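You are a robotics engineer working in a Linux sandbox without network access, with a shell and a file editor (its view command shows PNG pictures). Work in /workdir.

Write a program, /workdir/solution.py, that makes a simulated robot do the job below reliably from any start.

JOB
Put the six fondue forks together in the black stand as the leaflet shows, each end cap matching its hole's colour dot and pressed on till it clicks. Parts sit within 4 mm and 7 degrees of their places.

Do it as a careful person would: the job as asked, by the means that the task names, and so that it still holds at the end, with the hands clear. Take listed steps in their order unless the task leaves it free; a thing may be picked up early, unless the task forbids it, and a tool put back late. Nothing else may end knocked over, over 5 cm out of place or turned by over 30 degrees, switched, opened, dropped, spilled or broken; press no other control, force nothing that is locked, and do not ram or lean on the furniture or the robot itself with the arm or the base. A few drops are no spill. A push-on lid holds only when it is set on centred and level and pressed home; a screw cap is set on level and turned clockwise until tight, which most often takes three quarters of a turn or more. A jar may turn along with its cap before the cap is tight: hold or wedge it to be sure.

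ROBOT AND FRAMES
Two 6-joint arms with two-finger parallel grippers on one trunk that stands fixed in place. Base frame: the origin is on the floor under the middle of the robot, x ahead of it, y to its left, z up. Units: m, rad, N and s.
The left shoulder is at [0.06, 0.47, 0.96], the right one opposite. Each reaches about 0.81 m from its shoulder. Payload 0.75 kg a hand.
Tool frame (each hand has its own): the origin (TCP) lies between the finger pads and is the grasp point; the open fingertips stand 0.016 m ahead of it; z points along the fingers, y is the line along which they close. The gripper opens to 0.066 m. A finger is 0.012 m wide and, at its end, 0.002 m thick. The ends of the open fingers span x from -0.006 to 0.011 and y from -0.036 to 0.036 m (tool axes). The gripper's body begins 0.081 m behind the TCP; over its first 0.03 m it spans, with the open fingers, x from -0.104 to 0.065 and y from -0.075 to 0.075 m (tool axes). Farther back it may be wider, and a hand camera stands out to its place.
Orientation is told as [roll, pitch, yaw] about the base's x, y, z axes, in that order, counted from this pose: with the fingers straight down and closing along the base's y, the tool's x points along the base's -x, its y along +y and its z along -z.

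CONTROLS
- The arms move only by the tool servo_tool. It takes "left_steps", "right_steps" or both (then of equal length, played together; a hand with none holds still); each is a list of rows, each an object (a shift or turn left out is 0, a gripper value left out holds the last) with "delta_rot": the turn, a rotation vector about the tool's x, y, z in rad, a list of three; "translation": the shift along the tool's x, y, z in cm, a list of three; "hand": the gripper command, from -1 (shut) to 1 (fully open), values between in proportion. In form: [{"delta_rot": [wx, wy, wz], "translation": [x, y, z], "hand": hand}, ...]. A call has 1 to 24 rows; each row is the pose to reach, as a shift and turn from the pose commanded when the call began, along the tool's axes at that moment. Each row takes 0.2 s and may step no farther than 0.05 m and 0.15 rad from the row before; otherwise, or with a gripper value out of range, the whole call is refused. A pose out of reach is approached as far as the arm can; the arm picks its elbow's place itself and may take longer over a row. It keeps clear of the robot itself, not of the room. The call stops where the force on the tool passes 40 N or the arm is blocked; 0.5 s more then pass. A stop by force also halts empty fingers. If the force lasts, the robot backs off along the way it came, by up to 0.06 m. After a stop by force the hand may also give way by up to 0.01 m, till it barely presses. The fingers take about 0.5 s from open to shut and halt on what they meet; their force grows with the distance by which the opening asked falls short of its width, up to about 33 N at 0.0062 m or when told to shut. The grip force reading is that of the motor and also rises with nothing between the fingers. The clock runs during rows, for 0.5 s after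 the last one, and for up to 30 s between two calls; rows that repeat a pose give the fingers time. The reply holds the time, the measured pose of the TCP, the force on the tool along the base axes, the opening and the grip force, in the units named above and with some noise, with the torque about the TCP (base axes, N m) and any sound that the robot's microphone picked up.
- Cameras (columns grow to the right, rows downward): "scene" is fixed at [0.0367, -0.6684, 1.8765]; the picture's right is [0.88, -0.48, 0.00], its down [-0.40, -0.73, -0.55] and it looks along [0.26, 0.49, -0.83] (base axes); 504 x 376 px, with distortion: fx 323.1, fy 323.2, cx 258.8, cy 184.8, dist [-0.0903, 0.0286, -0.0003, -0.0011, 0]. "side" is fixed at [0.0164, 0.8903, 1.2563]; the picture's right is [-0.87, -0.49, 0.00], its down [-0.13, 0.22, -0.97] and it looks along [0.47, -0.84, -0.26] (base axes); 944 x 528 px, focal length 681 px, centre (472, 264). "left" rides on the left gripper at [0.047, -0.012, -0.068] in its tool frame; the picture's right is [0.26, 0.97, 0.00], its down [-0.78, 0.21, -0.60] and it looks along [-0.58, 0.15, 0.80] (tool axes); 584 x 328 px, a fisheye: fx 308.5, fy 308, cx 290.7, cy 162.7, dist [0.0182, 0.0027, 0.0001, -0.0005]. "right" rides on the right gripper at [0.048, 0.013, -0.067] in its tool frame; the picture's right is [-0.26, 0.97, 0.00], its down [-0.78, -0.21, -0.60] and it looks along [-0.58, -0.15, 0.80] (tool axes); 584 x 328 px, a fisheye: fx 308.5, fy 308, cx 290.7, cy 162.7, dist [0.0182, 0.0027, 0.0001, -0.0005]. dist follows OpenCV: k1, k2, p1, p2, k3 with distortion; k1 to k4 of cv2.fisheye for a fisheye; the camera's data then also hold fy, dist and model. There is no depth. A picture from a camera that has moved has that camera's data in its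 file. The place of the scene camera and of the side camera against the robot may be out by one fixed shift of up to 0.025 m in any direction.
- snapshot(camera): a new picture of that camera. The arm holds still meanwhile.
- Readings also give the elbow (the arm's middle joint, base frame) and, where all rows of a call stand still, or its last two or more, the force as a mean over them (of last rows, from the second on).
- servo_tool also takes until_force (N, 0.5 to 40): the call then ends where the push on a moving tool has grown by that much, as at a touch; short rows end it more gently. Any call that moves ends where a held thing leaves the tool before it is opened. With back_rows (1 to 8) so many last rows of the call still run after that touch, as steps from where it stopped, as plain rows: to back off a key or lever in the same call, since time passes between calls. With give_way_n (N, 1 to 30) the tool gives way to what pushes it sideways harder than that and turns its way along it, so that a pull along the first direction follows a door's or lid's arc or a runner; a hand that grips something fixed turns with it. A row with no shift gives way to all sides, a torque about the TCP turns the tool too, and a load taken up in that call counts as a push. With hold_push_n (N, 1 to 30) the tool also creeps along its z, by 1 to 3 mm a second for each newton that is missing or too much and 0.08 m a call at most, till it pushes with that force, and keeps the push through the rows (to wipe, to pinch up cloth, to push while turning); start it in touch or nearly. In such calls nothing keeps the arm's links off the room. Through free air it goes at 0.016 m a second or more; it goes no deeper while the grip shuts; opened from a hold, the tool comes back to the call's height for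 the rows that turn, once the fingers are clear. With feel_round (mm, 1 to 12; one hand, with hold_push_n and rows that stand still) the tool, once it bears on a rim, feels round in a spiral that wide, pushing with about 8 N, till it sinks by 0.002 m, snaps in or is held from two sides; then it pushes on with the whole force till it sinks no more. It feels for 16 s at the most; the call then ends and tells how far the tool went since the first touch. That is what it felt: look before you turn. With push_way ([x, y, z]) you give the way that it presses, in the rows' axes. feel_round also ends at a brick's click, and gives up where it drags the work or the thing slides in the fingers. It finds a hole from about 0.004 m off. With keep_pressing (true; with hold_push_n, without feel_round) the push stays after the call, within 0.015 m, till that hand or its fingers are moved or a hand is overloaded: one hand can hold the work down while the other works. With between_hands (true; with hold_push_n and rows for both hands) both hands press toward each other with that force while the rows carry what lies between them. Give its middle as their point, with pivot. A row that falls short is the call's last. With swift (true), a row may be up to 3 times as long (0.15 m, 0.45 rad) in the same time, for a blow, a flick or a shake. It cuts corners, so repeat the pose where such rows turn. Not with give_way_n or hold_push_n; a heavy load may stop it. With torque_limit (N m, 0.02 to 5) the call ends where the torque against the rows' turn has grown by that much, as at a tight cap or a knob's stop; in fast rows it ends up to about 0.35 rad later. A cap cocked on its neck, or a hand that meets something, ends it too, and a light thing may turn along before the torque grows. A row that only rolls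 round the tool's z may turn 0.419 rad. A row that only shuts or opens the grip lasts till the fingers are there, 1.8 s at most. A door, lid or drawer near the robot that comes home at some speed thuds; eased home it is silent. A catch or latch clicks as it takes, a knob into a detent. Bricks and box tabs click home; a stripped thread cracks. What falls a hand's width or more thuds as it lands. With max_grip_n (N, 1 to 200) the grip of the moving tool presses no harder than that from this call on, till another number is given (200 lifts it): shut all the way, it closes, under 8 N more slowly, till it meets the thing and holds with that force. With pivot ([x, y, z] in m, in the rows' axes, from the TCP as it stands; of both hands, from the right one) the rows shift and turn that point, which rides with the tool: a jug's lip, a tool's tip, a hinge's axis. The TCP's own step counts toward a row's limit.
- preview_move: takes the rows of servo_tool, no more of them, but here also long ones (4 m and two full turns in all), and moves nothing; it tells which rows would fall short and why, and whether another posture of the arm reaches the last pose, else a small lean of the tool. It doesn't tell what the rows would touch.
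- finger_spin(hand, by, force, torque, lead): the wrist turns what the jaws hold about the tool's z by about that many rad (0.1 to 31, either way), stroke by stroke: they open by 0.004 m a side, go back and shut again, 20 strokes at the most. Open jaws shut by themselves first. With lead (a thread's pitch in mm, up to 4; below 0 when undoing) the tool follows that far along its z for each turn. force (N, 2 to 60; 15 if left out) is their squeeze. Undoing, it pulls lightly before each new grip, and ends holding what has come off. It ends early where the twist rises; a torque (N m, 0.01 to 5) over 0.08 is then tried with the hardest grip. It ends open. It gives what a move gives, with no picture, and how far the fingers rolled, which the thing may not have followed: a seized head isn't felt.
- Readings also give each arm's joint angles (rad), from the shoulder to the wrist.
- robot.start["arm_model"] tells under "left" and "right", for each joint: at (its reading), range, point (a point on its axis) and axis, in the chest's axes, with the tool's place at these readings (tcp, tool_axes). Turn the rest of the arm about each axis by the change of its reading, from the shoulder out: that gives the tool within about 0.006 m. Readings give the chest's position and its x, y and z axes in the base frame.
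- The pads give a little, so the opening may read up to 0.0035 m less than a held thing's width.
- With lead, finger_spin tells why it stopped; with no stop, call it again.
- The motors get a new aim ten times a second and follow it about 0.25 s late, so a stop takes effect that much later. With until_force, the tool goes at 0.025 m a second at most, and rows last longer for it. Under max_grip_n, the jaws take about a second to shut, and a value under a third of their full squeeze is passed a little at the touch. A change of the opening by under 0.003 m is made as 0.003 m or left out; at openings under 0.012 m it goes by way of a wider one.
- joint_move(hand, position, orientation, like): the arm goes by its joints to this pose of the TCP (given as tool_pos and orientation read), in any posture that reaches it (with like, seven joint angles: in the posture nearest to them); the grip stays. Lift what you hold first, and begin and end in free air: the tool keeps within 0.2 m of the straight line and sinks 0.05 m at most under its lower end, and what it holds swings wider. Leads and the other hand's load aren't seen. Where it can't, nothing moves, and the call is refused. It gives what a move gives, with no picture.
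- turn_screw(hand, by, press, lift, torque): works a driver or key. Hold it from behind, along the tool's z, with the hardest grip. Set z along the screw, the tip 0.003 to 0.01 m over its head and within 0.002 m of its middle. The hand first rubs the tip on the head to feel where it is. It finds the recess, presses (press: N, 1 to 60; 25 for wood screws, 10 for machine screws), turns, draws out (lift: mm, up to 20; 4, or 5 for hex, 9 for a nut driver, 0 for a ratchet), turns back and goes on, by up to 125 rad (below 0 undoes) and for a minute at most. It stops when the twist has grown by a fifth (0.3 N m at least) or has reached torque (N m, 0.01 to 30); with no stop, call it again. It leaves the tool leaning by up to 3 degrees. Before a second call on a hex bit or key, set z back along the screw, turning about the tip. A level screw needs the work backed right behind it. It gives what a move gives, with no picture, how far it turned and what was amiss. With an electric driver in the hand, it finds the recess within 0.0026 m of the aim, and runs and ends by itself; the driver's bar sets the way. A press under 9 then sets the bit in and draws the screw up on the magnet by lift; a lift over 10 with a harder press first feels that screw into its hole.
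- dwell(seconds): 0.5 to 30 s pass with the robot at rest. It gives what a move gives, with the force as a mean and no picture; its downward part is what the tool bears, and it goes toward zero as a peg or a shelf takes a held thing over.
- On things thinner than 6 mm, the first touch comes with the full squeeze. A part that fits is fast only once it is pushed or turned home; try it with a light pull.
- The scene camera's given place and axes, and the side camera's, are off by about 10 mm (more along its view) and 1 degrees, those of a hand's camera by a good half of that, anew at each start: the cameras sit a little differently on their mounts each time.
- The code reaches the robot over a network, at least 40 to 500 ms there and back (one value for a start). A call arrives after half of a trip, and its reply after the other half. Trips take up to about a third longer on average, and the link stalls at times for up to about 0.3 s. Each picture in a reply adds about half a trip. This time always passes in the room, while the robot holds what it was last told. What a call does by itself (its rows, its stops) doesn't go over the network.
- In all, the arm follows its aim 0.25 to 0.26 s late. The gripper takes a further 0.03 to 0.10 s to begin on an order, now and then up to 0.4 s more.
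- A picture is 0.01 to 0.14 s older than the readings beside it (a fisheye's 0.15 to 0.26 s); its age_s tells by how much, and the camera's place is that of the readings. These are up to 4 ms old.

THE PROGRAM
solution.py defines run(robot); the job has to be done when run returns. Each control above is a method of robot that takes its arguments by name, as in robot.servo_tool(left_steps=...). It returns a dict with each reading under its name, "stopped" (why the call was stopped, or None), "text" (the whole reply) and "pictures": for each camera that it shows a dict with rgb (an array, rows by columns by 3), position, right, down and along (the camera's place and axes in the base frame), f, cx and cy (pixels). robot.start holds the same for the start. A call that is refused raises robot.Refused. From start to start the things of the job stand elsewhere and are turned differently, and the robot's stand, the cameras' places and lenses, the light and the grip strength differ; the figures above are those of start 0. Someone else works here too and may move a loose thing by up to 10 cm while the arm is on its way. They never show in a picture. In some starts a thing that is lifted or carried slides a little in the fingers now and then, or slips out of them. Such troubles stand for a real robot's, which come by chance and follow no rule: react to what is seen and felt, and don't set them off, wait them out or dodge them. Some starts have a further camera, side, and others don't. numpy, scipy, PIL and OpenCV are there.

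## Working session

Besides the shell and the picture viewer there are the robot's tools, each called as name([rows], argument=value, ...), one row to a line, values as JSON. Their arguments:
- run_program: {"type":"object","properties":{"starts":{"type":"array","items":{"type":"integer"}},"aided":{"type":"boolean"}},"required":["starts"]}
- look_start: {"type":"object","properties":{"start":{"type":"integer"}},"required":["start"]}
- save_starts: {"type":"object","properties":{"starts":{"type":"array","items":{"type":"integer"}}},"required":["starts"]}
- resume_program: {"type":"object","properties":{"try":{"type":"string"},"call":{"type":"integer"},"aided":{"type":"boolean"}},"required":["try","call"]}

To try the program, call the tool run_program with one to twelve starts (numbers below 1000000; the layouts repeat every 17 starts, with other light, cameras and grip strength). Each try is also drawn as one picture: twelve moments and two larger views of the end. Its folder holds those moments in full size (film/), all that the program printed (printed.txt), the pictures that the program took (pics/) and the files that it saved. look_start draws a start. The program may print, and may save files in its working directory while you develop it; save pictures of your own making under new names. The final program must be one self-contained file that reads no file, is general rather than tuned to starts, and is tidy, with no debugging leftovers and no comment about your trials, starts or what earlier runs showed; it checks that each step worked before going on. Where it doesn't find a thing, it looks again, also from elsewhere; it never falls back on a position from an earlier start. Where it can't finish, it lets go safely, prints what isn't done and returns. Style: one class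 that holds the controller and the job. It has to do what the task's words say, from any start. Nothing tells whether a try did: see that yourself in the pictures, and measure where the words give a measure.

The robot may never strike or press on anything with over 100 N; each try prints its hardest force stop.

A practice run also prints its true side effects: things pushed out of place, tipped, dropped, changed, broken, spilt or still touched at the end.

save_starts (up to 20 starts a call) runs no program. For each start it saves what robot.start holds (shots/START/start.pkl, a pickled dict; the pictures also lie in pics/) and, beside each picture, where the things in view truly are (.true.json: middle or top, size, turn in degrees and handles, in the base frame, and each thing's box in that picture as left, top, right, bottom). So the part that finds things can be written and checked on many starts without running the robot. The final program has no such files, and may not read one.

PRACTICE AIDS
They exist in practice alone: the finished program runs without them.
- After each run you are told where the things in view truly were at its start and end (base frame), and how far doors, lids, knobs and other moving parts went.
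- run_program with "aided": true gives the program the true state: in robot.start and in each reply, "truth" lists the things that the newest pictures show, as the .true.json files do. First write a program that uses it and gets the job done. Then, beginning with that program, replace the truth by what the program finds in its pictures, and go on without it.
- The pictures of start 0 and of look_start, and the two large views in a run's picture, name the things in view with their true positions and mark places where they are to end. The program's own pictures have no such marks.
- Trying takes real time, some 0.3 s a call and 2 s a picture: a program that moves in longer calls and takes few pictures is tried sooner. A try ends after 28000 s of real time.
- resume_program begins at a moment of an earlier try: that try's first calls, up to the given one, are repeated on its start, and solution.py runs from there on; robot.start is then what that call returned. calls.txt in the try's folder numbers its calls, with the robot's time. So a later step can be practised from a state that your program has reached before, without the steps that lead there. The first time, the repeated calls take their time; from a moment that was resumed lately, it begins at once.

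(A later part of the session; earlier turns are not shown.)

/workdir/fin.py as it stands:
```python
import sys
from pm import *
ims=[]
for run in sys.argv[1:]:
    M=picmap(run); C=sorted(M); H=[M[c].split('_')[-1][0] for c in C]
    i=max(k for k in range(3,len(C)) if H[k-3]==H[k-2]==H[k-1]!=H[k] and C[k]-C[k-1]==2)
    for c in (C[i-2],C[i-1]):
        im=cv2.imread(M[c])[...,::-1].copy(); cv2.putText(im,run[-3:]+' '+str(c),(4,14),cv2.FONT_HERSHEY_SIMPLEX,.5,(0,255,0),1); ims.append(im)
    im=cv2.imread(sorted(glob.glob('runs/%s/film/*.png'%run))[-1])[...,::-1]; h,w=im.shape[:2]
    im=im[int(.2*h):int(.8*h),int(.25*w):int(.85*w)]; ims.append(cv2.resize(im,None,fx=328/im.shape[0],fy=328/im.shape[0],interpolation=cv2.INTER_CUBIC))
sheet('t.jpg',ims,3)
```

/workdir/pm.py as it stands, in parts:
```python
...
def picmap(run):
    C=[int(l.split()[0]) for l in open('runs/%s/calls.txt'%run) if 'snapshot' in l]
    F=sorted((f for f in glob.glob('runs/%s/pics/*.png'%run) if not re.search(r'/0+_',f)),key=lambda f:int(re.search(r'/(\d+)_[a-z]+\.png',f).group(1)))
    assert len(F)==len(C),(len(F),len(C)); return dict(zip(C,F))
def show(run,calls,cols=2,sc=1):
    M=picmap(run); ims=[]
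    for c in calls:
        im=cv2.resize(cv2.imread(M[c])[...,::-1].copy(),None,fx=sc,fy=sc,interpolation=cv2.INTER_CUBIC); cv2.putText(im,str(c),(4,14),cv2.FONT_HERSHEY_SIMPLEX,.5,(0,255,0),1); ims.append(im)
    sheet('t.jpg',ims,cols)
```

View /workdir/t.jpg

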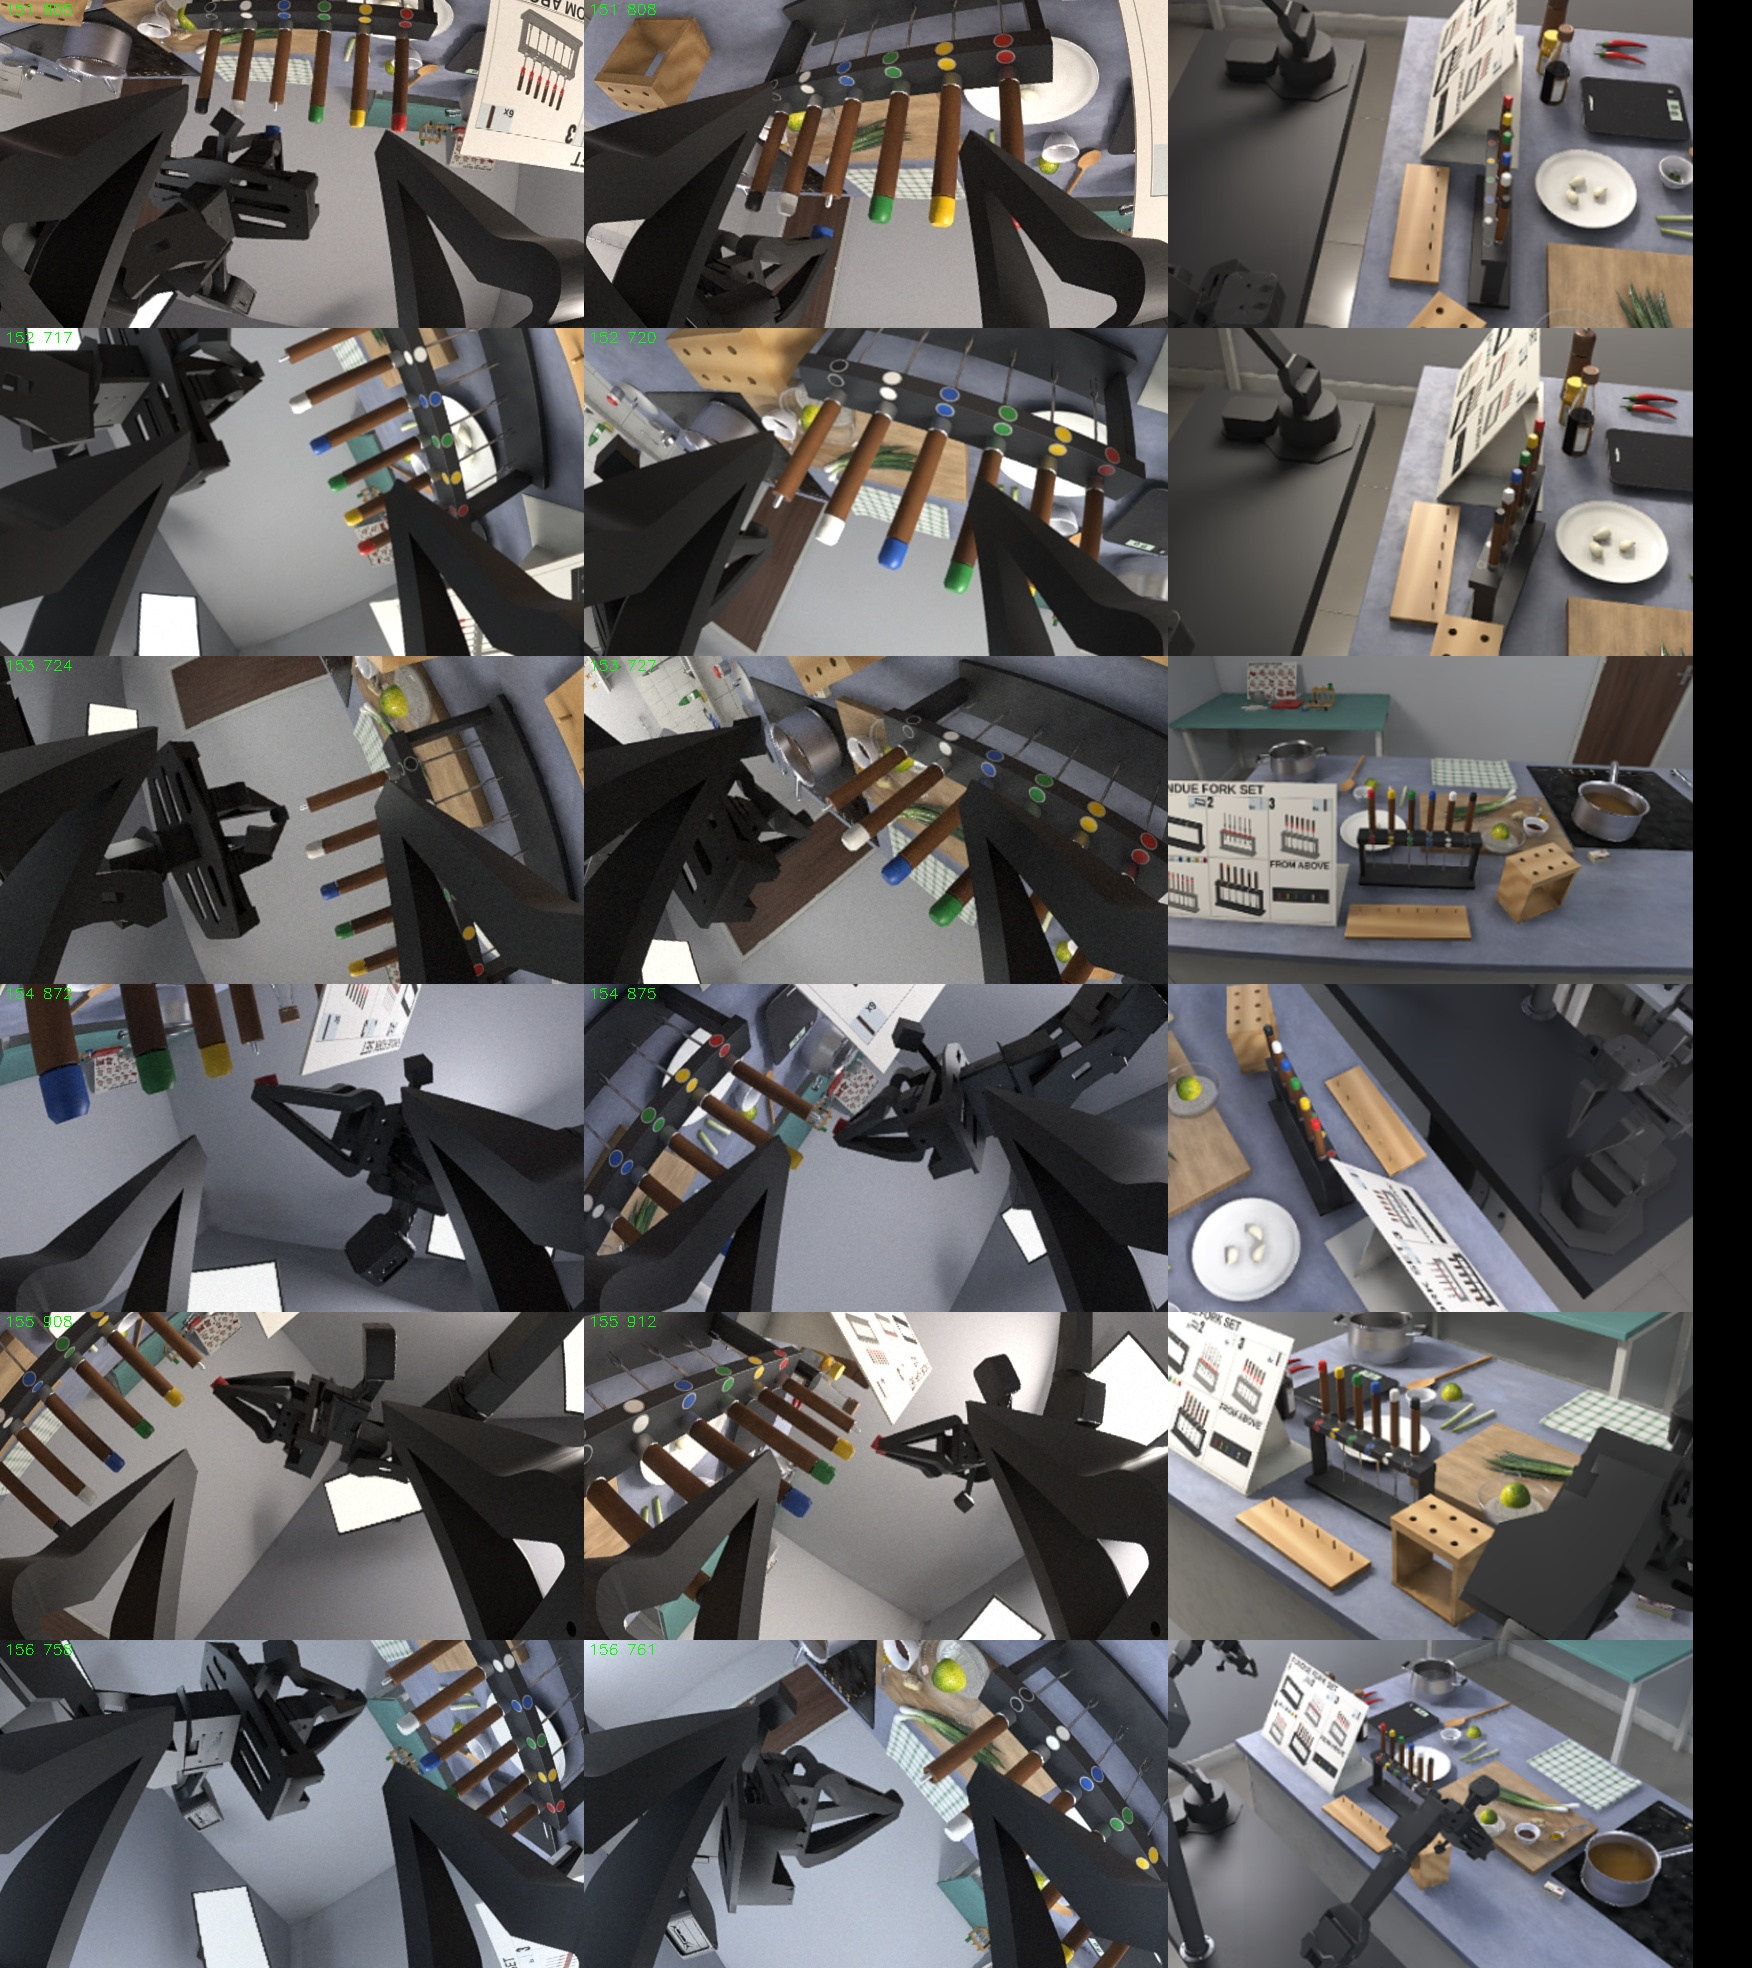

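run_program(starts=[157,158,159,160,161,162])

```text
start 157: the program ran to its end; ended at 1637 s after 732 calls; force stops 0; side effects: none; picture: runs/048_start157/film.png
truly, at the start (base frame, m): fork stand middle [0.503, 0.176, 0.97], turned -89.0 degrees; fork stem middle [0.415, -0.03, 1.023], turned -88.0 degrees; fork handle middle [0.381, 0.284, 0.953], turned -90.0 degrees; fork stem middle [0.457, -0.028, 1.023], turned -88.0 degrees; fork handle middle [0.381, 0.242, 0.953], turned -90.0 degrees; fork stem middle [0.417, -0.07, 1.023], turned -88.0 degrees; fork handle middle [0.38, 0.2, 0.953], turned -90.0 degrees; fork stem middle [0.459, -0.068, 1.023], turned -88.0 degrees; fork handle middle [0.38, 0.158, 0.953], turned -90.0 degrees; fork stem middle [0.418, -0.11, 1.023], turned -88.0 degrees; fork handle middle [0.38, 0.116, 0.953], turned -90.0 degrees; fork stem middle [0.46, -0.108, 1.023], turned -88.0 degrees; fork handle middle [0.38, 0.074, 0.953], turned -90.0 degrees; end cap middle [0.346, 0.156, 0.92], turned -74.0 degrees; end cap middle [0.333, 0.062, 0.92], turned -52.0 degrees; end cap middle [0.33, 0.381, 0.908], turned 114.0 degrees
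truly, at the end (base frame, m): fork stand middle [0.503, 0.176, 0.97], turned -89.0 degrees; fork stem middle [0.505, 0.071, 1.033], turned -70.0 degrees; fork handle middle [0.505, 0.072, 1.093], turned -46.0 degrees; fork stem middle [0.504, 0.155, 1.033], turned -80.0 degrees; fork handle middle [0.505, 0.113, 1.093], turned -37.0 degrees; fork stem middle [0.504, 0.113, 1.033], turned -72.0 degrees; fork handle middle [0.504, 0.156, 1.093], turned -20.0 degrees; fork stem middle [0.502, 0.281, 1.033], turned -59.0 degrees; fork handle middle [0.504, 0.198, 1.093], turned -11.0 degrees; fork stem middle [0.503, 0.24, 1.033], turned -59.0 degrees; fork handle middle [0.503, 0.24, 1.093], turned -4.0 degrees; fork stem middle [0.503, 0.198, 1.033], turned -30.0 degrees; fork handle middle [0.503, 0.281, 1.093], turned -48.0 degrees; end cap middle [0.502, 0.281, 1.143], turned -98.0 degrees; end cap middle [0.503, 0.24, 1.143], turned -39.0 degrees; end cap middle [0.503, 0.198, 1.143], turned 91.0 degrees
All six forks are together and every cap has clicked.

start 158: the program ran to its end; ended at 1857 s after 776 calls; force stops 0; side effects: none; picture: runs/048_start158/film.png
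truly, at the start (base frame, m): fork stand middle [0.514, 0.019, 0.97], turned -94.0 degrees; fork stem middle [0.363, -0.183, 1.023], turned -89.0 degrees; fork handle middle [0.384, 0.108, 0.953], turned -90.0 degrees; fork stem middle [0.405, -0.182, 1.023], turned -89.0 degrees; fork handle middle [0.385, 0.066, 0.953], turned -90.0 degrees; fork stem middle [0.363, -0.223, 1.023], turned -89.0 degrees; fork handle middle [0.385, 0.024, 0.953], turned -90.0 degrees; fork stem middle [0.405, -0.222, 1.023], turned -89.0 degrees; fork handle middle [0.385, -0.018, 0.953], turned -90.0 degrees; fork stem middle [0.364, -0.263, 1.023], turned -89.0 degrees; fork handle middle [0.385, -0.06, 0.953], turned -90.0 degrees; fork stem middle [0.406, -0.262, 1.023], turned -89.0 degrees; fork handle middle [0.386, -0.102, 0.953], turned -90.0 degrees; end cap middle [0.292, -0.114, 0.908], turned -122.0 degrees; end cap middle [0.342, 0.207, 0.908], turned 106.0 degrees; end cap middle [0.447, -0.032, 0.908], turned -153.0 degrees
truly, at the end (base frame, m): fork stand middle [0.514, 0.019, 0.97], turned -94.0 degrees; fork stem middle [0.521, 0.124, 1.033], turned -25.0 degrees; fork handle middle [0.522, 0.124, 1.093], turned -65.0 degrees; fork stem middle [0.511, -0.043, 1.033], turned -44.0 degrees; fork handle middle [0.513, -0.003, 1.093], turned -87.0 degrees; fork stem middle [0.516, 0.041, 1.033], turned -38.0 degrees; fork handle middle [0.517, 0.041, 1.093], turned -84.0 degrees; fork stem middle [0.508, -0.085, 1.033], turned -57.0 degrees; fork handle middle [0.519, 0.082, 1.093], turned -25.0 degrees; fork stem middle [0.519, 0.082, 1.033], turned -39.0 degrees; fork handle middle [0.511, -0.043, 1.093], turned -57.0 degrees; fork stem middle [0.513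, -0.002, 1.033], turned -53.0 degrees; fork handle middle [0.509, -0.085, 1.093], turned -59.0 degrees; end cap middle [0.521, 0.124, 1.143], turned -118.0 degrees; end cap middle [0.519, 0.082, 1.143], turned -126.0 degrees; end cap middle [0.516, 0.041, 1.143], turned 75.0 degrees
All six forks are together and every cap has clicked.

start 159: the program ran to its end; ended at 1536 s after 760 calls; force stops 0; side effects: none; picture: runs/048_start159/film.png
truly, at the start (base frame, m): fork stand middle [0.574, 0.159, 0.97], turned -91.0 degrees; fork stem middle [0.402, -0.069, 1.023], turned -104.0 degrees; fork handle middle [0.445, 0.281, 0.953], turned -92.0 degrees; fork stem middle [0.443, -0.079, 1.023], turned -104.0 degrees; fork handle middle [0.443, 0.239, 0.953], turned -92.0 degrees; fork stem middle [0.393, -0.108, 1.023], turned -104.0 degrees; fork handle middle [0.442, 0.197, 0.953], turned -92.0 degrees; fork stem middle [0.433, -0.118, 1.023], turned -104.0 degrees; fork handle middle [0.44, 0.155, 0.953], turned -92.0 degrees; fork stem middle [0.383, -0.146, 1.023], turned -104.0 degrees; fork handle middle [0.439, 0.113, 0.953], turned -92.0 degrees; fork stem middle [0.424, -0.157, 1.023], turned -104.0 degrees; fork handle middle [0.438, 0.071, 0.953], turned -92.0 degrees; end cap middle [0.395, 0.157, 0.92], turned -92.0 degrees; end cap middle [0.362, 0.339, 0.908], turned -44.0 degrees; end cap middle [0.408, 0.117, 0.92], turned 81.0 degrees
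truly, at the end (base frame, m): fork stand middle [0.574, 0.159, 0.97], turned -91.0 degrees; fork stem middle [0.572, 0.053, 1.033], turned -22.0 degrees; fork handle middle [0.575, 0.221, 1.093], turned -79.0 degrees; fork stem middle [0.575, 0.264, 1.033], turned -32.0 degrees; fork handle middle [0.574, 0.179, 1.093], turned -98.0 degrees; fork stem middle [0.573, 0.096, 1.033], turned -28.0 degrees; fork handle middle [0.574, 0.137, 1.093], turned -88.0 degrees; fork stem middle [0.574, 0.179, 1.033], turned -75.0 degrees; fork handle middle [0.575, 0.264, 1.093], turned -82.0 degrees; fork stem middle [0.574, 0.138, 1.033], turned -86.0 degrees; fork handle middle [0.574, 0.096, 1.093], turned -94.0 degrees; fork stem middle [0.575, 0.221, 1.033], turned -65.0 degrees; fork handle middle [0.573, 0.053, 1.093], turned -100.0 degrees; end cap middle [0.575, 0.264, 1.143], turned -107.0 degrees; end cap middle [0.575, 0.221, 1.143], turned 44.0 degrees; end cap middle [0.574, 0.179, 1.143], turned -99.0 degrees
All six forks are together and every cap has clicked.

start 160: the program ran to its end; ended at 2055 s after 969 calls; force stops 0; side effects: none; picture: runs/048_start160/film.png
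truly, at the start (base frame, m): fork stand middle [0.505, 0.09, 0.97], turned -90.0 degrees; fork stem middle [0.396, -0.125, 1.023], turned -88.0 degrees; fork handle middle [0.38, 0.199, 0.953], turned -88.0 degrees; fork stem middle [0.438, -0.123, 1.023], turned -88.0 degrees; fork handle middle [0.382, 0.157, 0.953], turned -88.0 degrees; fork stem middle [0.397, -0.165, 1.023], turned -88.0 degrees; fork handle middle [0.384, 0.115, 0.953], turned -88.0 degrees; fork stem middle [0.439, -0.163, 1.023], turned -88.0 degrees; fork handle middle [0.386, 0.073, 0.953], turned -88.0 degrees; fork stem middle [0.399, -0.205, 1.023], turned -88.0 degrees; fork handle middle [0.387, 0.031, 0.953], turned -88.0 degrees; fork stem middle [0.441, -0.203, 1.023], turned -88.0 degrees; fork handle middle [0.389, -0.011, 0.953], turned -88.0 degrees; end cap middle [0.34, 0.071, 0.92], turned -88.0 degrees; end cap middle [0.499, -0.088, 0.908], turned 171.0 degrees; end cap middle [0.329, 0.231, 0.908], turned -133.0 degrees
truly, at the end (base frame, m): fork stand middle [0.505, 0.09, 0.97], turned -90.0 degrees; fork stem middle [0.505, -0.015, 1.033], turned -31.0 degrees; fork handle middle [0.505, 0.026, 1.093], turned -84.0 degrees; fork stem middle [0.505, 0.153, 1.033], turned -47.0 degrees; fork handle middle [0.506, 0.07, 1.093], turned -78.0 degrees; fork stem middle [0.505, 0.111, 1.033], turned -45.0 degrees; fork handle middle [0.505, 0.11, 1.093], turned -80.0 degrees; fork stem middle [0.505, 0.069, 1.033], turned -59.0 degrees; fork handle middle [0.506, 0.194, 1.093], turned -21.0 degrees; fork stem middle [0.505, 0.027, 1.033], turned -54.0 degrees; fork handle middle [0.506, 0.153, 1.093], turned -77.0 degrees; fork stem middle [0.505, 0.195, 1.033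], turned -63.0 degrees; fork handle middle [0.504, -0.014, 1.093], turned -43.0 degrees; end cap middle [0.505, 0.195, 1.143], turned -123.0 degrees; end cap middle [0.505, 0.153, 1.143], turned -79.0 degrees; end cap middle [0.505, 0.111, 1.143], turned -26.0 degrees
All six forks are together and every cap has clicked.

start 161: the program ran to its end; ended at 2215 s after 927 calls; force stops 0; side effects: none; picture: runs/048_start161/film.png
truly, at the start (base frame, m): fork stand middle [0.512, 0.166, 0.97], turned -96.0 degrees; fork stem middle [0.432, -0.065, 1.023], turned -74.0 degrees; fork handle middle [0.397, 0.265, 0.953], turned -90.0 degrees; fork stem middle [0.473, -0.054, 1.023], turned -74.0 degrees; fork handle middle [0.397, 0.223, 0.953], turned -90.0 degrees; fork stem middle [0.443, -0.103, 1.023], turned -74.0 degrees; fork handle middle [0.397, 0.181, 0.953], turned -90.0 degrees; fork stem middle [0.483, -0.092, 1.023], turned -74.0 degrees; fork handle middle [0.397, 0.139, 0.953], turned -90.0 degrees; fork stem middle [0.454, -0.142, 1.023], turned -74.0 degrees; fork handle middle [0.397, 0.097, 0.953], turned -90.0 degrees; fork stem middle [0.494, -0.131, 1.023], turned -74.0 degrees; fork handle middle [0.397, 0.055, 0.953], turned -90.0 degrees; end cap middle [0.435, 0.149, 0.908], turned -125.0 degrees; end cap middle [0.3, 0.073, 0.908], turned 67.0 degrees; end cap middle [0.341, 0.302, 0.908], turned 10.0 degrees
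truly, at the end (base frame, m): fork stand middle [0.512, 0.166, 0.97], turned -96.0 degrees; fork stem middle [0.506, 0.103, 1.033], turned -57.0 degrees; fork handle middle [0.519, 0.228, 1.093], turned -73.0 degrees; fork stem middle [0.523, 0.27, 1.033], turned -33.0 degrees; fork handle middle [0.516, 0.187, 1.093], turned -108.0 degrees; fork stem middle [0.519, 0.228, 1.033], turned -46.0 degrees; fork handle middle [0.51, 0.145, 1.093], turned -108.0 degrees; fork stem middle [0.515, 0.187, 1.033], turned -50.0 degrees; fork handle middle [0.501, 0.06, 1.093], turned -95.0 degrees; fork stem middle [0.51, 0.145, 1.033], turned -53.0 degrees; fork handle middle [0.506, 0.103, 1.093], turned -101.0 degrees; fork stem middle [0.501, 0.061, 1.033], turned -58.0 degrees; fork handle middle [0.524, 0.27, 1.093], turned -84.0 degrees; end cap middle [0.523, 0.27, 1.143], turned -151.0 degrees; end cap middle [0.519, 0.228, 1.143], turned -156.0 degrees; end cap middle [0.515, 0.187, 1.143], turned -127.0 degrees
Trying again: a cap is not in the hand.
All six forks are together and every cap has clicked.

start 162: the program ran to its end; ended at 1639 s after 785 calls; force stops 0; side effects: none; picture: runs/048_start162/film.png
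truly, at the start (base frame, m): fork stand middle [0.482, 0.002, 0.97], turned -87.0 degrees; fork stem middle [0.431, -0.254, 1.023], turned -81.0 degrees; fork handle middle [0.397, 0.115, 0.953], turned -90.0 degrees; fork stem middle [0.473, -0.247, 1.023], turned -81.0 degrees; fork handle middle [0.397, 0.073, 0.953], turned -90.0 degrees; fork stem middle [0.437, -0.293, 1.023], turned -81.0 degrees; fork handle middle [0.397, 0.031, 0.953], turned -90.0 degrees; fork stem middle [0.479, -0.287, 1.023], turned -81.0 degrees; fork handle middle [0.397, -0.011, 0.953], turned -90.0 degrees; fork stem middle [0.443, -0.333, 1.023], turned -81.0 degrees; fork handle middle [0.397, -0.053, 0.953], turned -90.0 degrees; fork stem middle [0.485, -0.326, 1.023], turned -81.0 degrees; fork handle middle [0.397, -0.095, 0.953], turned -90.0 degrees; end cap middle [0.351, -0.011, 0.92], turned -90.0 degrees; end cap middle [0.407, -0.153, 0.908], turned 37.0 degrees; end cap middle [0.307, 0.145, 0.908], turned -68.0 degrees
truly, at the end (base frame, m): fork stand middle [0.482, 0.002, 0.97], turned -87.0 degrees; fork stem middle [0.484, -0.019, 1.033], turned -15.0 degrees; fork handle middle [0.482, 0.023, 1.093], turned -76.0 degrees; fork stem middle [0.478, 0.106, 1.033], turned 0.0 degrees; fork handle middle [0.479, 0.065, 1.093], turned -75.0 degrees; fork stem middle [0.481, 0.023, 1.033], turned -48.0 degrees; fork handle middle [0.478, 0.107, 1.093], turned -83.0 degrees; fork stem middle [0.487, -0.103, 1.033], turned -28.0 degrees; fork handle middle [0.488, -0.103, 1.093], turned -66.0 degrees; fork stem middle [0.479, 0.065, 1.033], turned -37.0 degrees; fork handle middle [0.486, -0.061, 1.093], turned -64.0 degrees; fork stem middle [0.486, -0.061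, 1.033], turned -56.0 degrees; fork handle middle [0.484, -0.019, 1.093], turned -70.0 degrees; end cap middle [0.478, 0.106, 1.143], turned -110.0 degrees; end cap middle [0.479, 0.065, 1.143], turned 43.0 degrees; end cap middle [0.481, 0.023, 1.143], turned 170.0 degrees
All six forks are together and every cap has clicked.
```

```bash
cd /workdir && cmp solution.py keep/job_v046.py && python3 fin.py 048_start1{57,58,59,60,61,62}; ls runs/048_start161; cat runs/048_start161/printed.txt; sed -n 600,612p runs/048_start161/calls.txt | cut -c1-220; cat pm.py
```

```text
calls.txt
film
film.png
pics
printed.txt
solution.py
Trying again: a cap is not in the hand.
All six forks are together and every cap has clicked.
600 1415.4 s servo_tool
601 1417.8 s servo_tool
602 1419.7 s dwell
603 1420.0 s snapshot
604 1423.2 s servo_tool
605 1424.3 s joint_move
606 1425.5 s joint_move
607 1426.5 s joint_move
608 1428.4 s servo_tool
609 1431.0 s servo_tool
610 1435.5 s servo_tool
611 1440.2 s servo_tool
612 1442.1 s dwell
import glob,re,json,cv2,numpy as np
from dvtools import sheet
def picmap(run):
    C=[int(l.split()[0]) for l in open('runs/%s/calls.txt'%run) if 'snapshot' in l]
    F=sorted((f for f in glob.glob('runs/%s/pics/*.png'%run) if not re.search(r'/0+_',f)),key=lambda f:int(re.search(r'/(\d+)_[a-z]+\.png',f).group(1)))
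    assert len(F)==len(C),(len(F),len(C)); return dict(zip(C,F))
def show(run,calls,cols=2,sc=1):
    M=picmap(run); ims=[]
    for c in calls:
        im=cv2.resize(cv2.imread(M[c])[...,::-1].copy(),None,fx=sc,fy=sc,interpolation=cv2.INTER_CUBIC); cv2.putText(im,str(c),(4,14),cv2.FONT_HERSHEY_SIMPLEX,.5,(0,255,0),1); ims.append(im)
    sheet('t.jpg',ims,cols)
```

View /workdir/t.jpg

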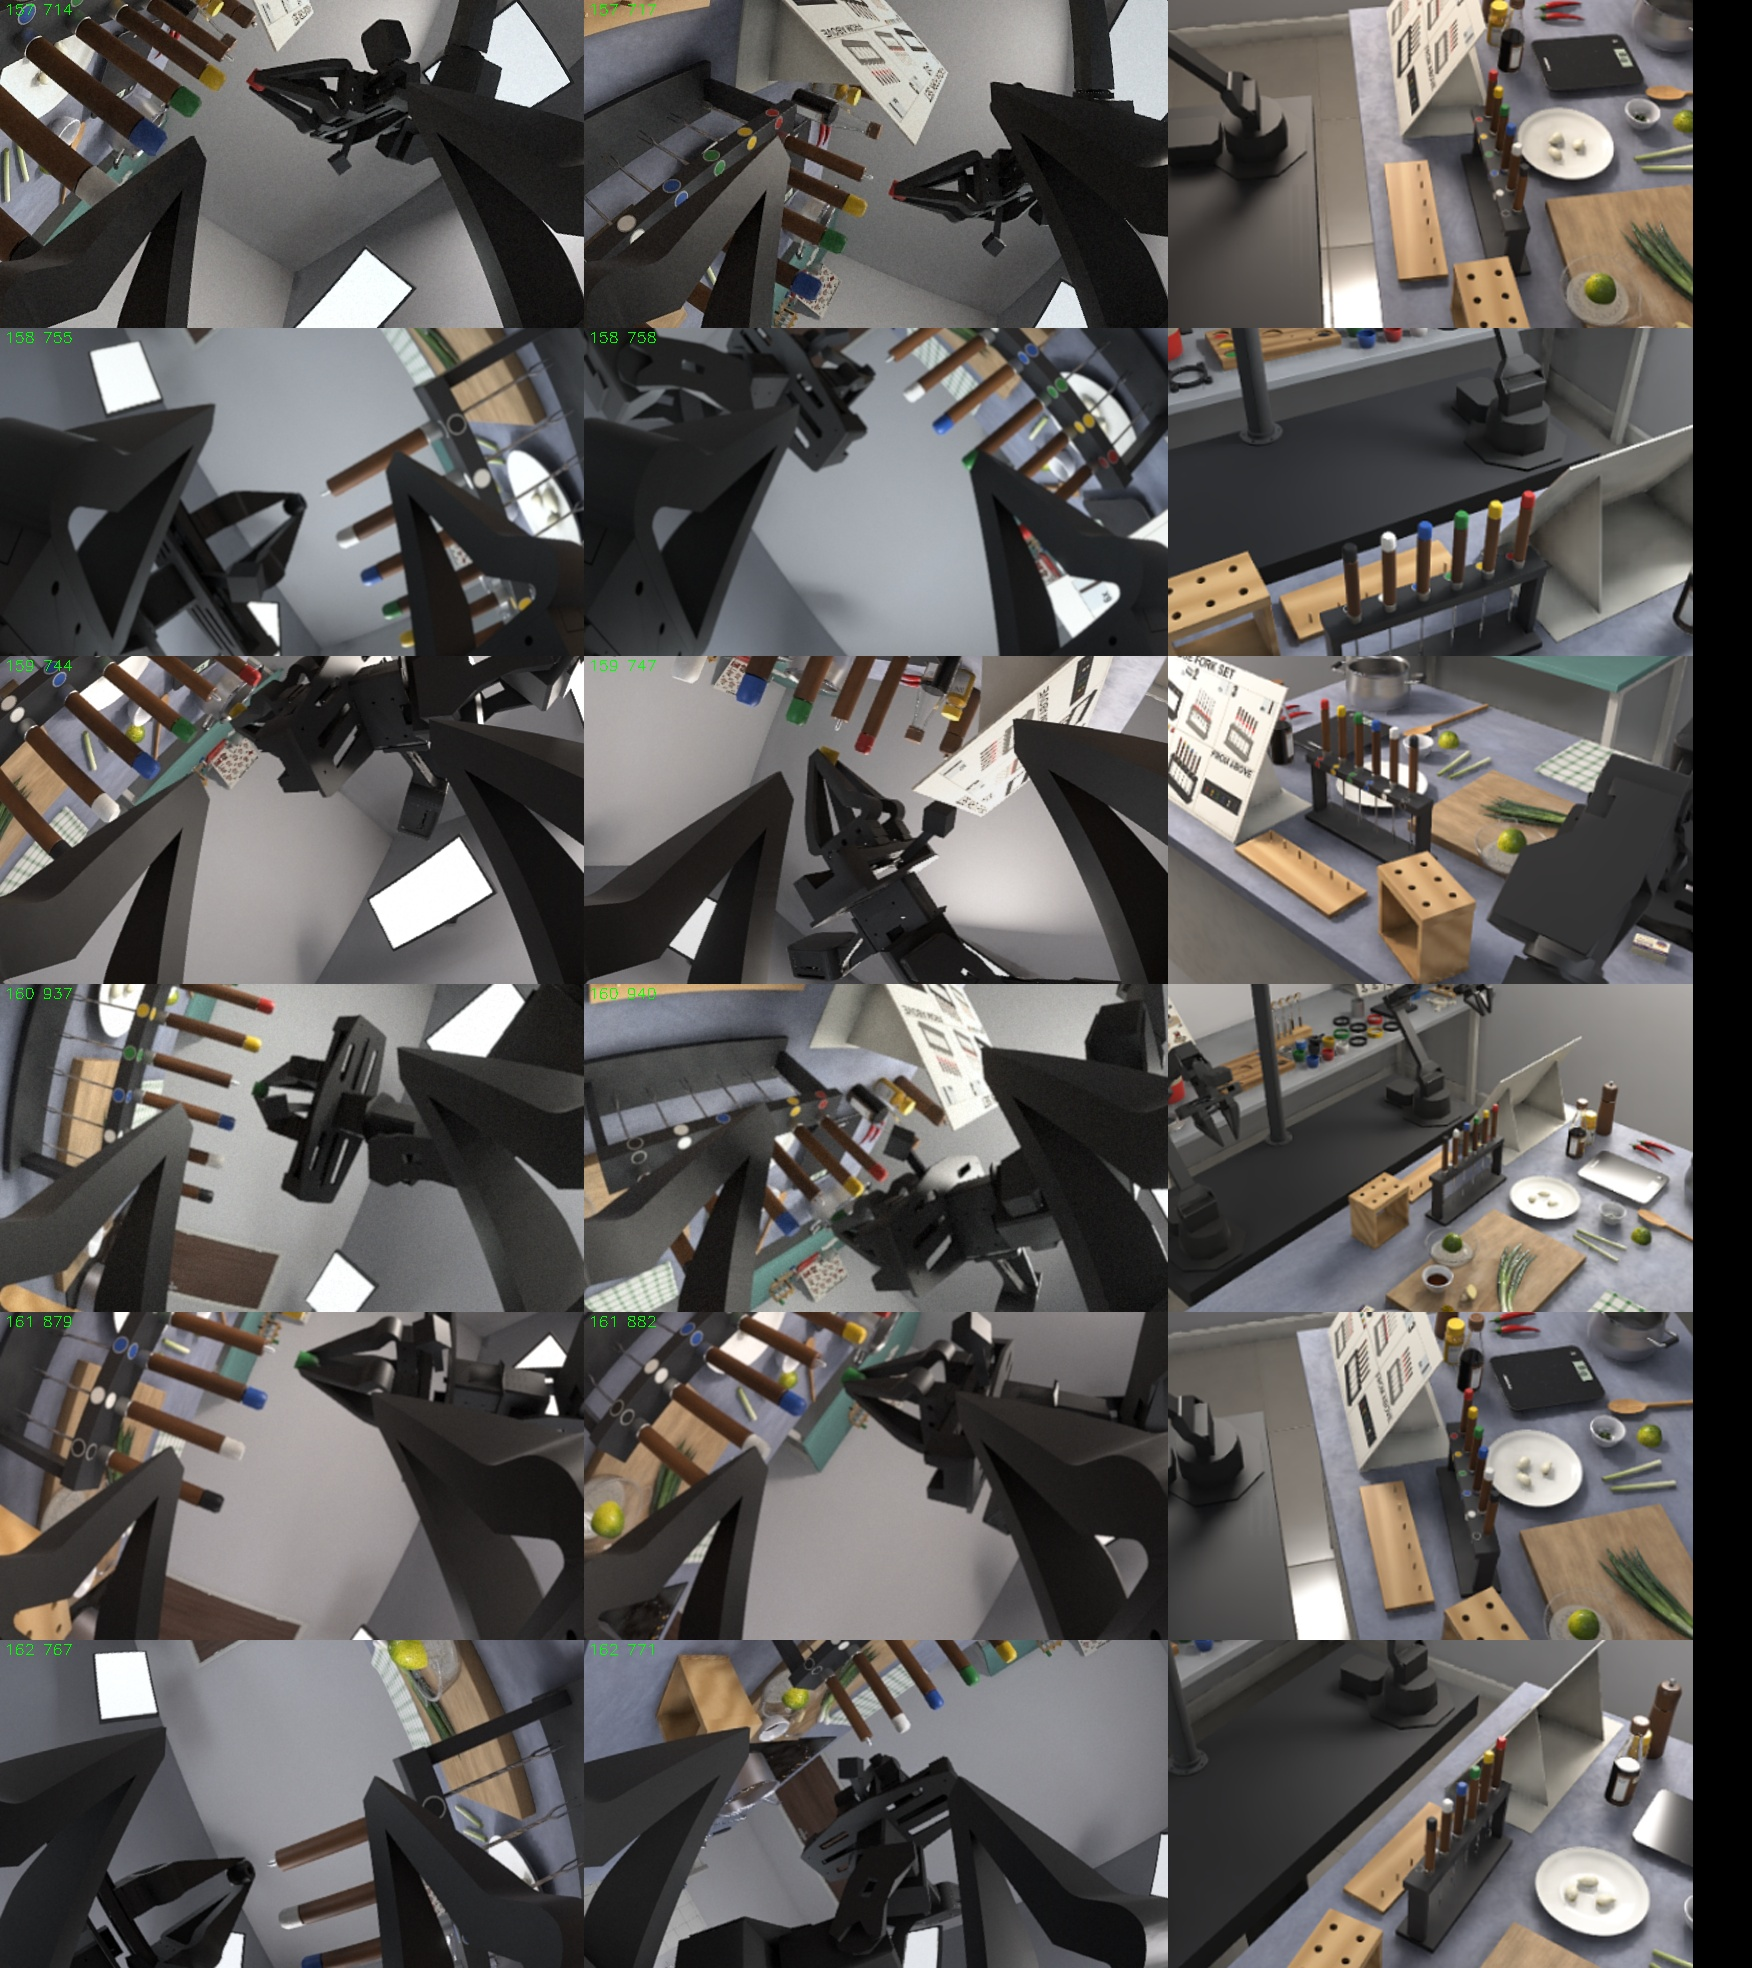

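```bash
cd /workdir && python3 - <<'EOF'
from pm import *
M=picmap('048_start161'); C=[c for c in sorted(M) if c>500]
print(' '.join('%d%s'%(c,M[c].split('_')[-1][0]) for c in C))
EOF
grep -v "servo_tool$\|joint_move$\|dwell$\|snapshot$" runs/048_start161/calls.txt | head
```

```text
501l 506l 516r 519r 522r 524l 535l 540l 550r 553r 556r 558l 567l 572l 581r 584r 587r 589l 598l 603l 613r 616r 619r 621l 636l 641l 645l 648l 651l 654l 657l 660l 664l 675r 679r 684r 686l 700l 709r 713r 716r 718l 734l 744r 747r 750r 752l 768l 780r 783r 786r 788l 806l 818l 822r 825r 830l 842r 845r 848r 850l 867l 876r 879r 882r 884l 900l 915l
```

```bash
cd /workdir && python3 - <<'EOF'
from pm import *
show('048_start161',[768,788,806,818,822,825,830,850,867,884,900,915],3)
EOF
```

```text
(no output)
```

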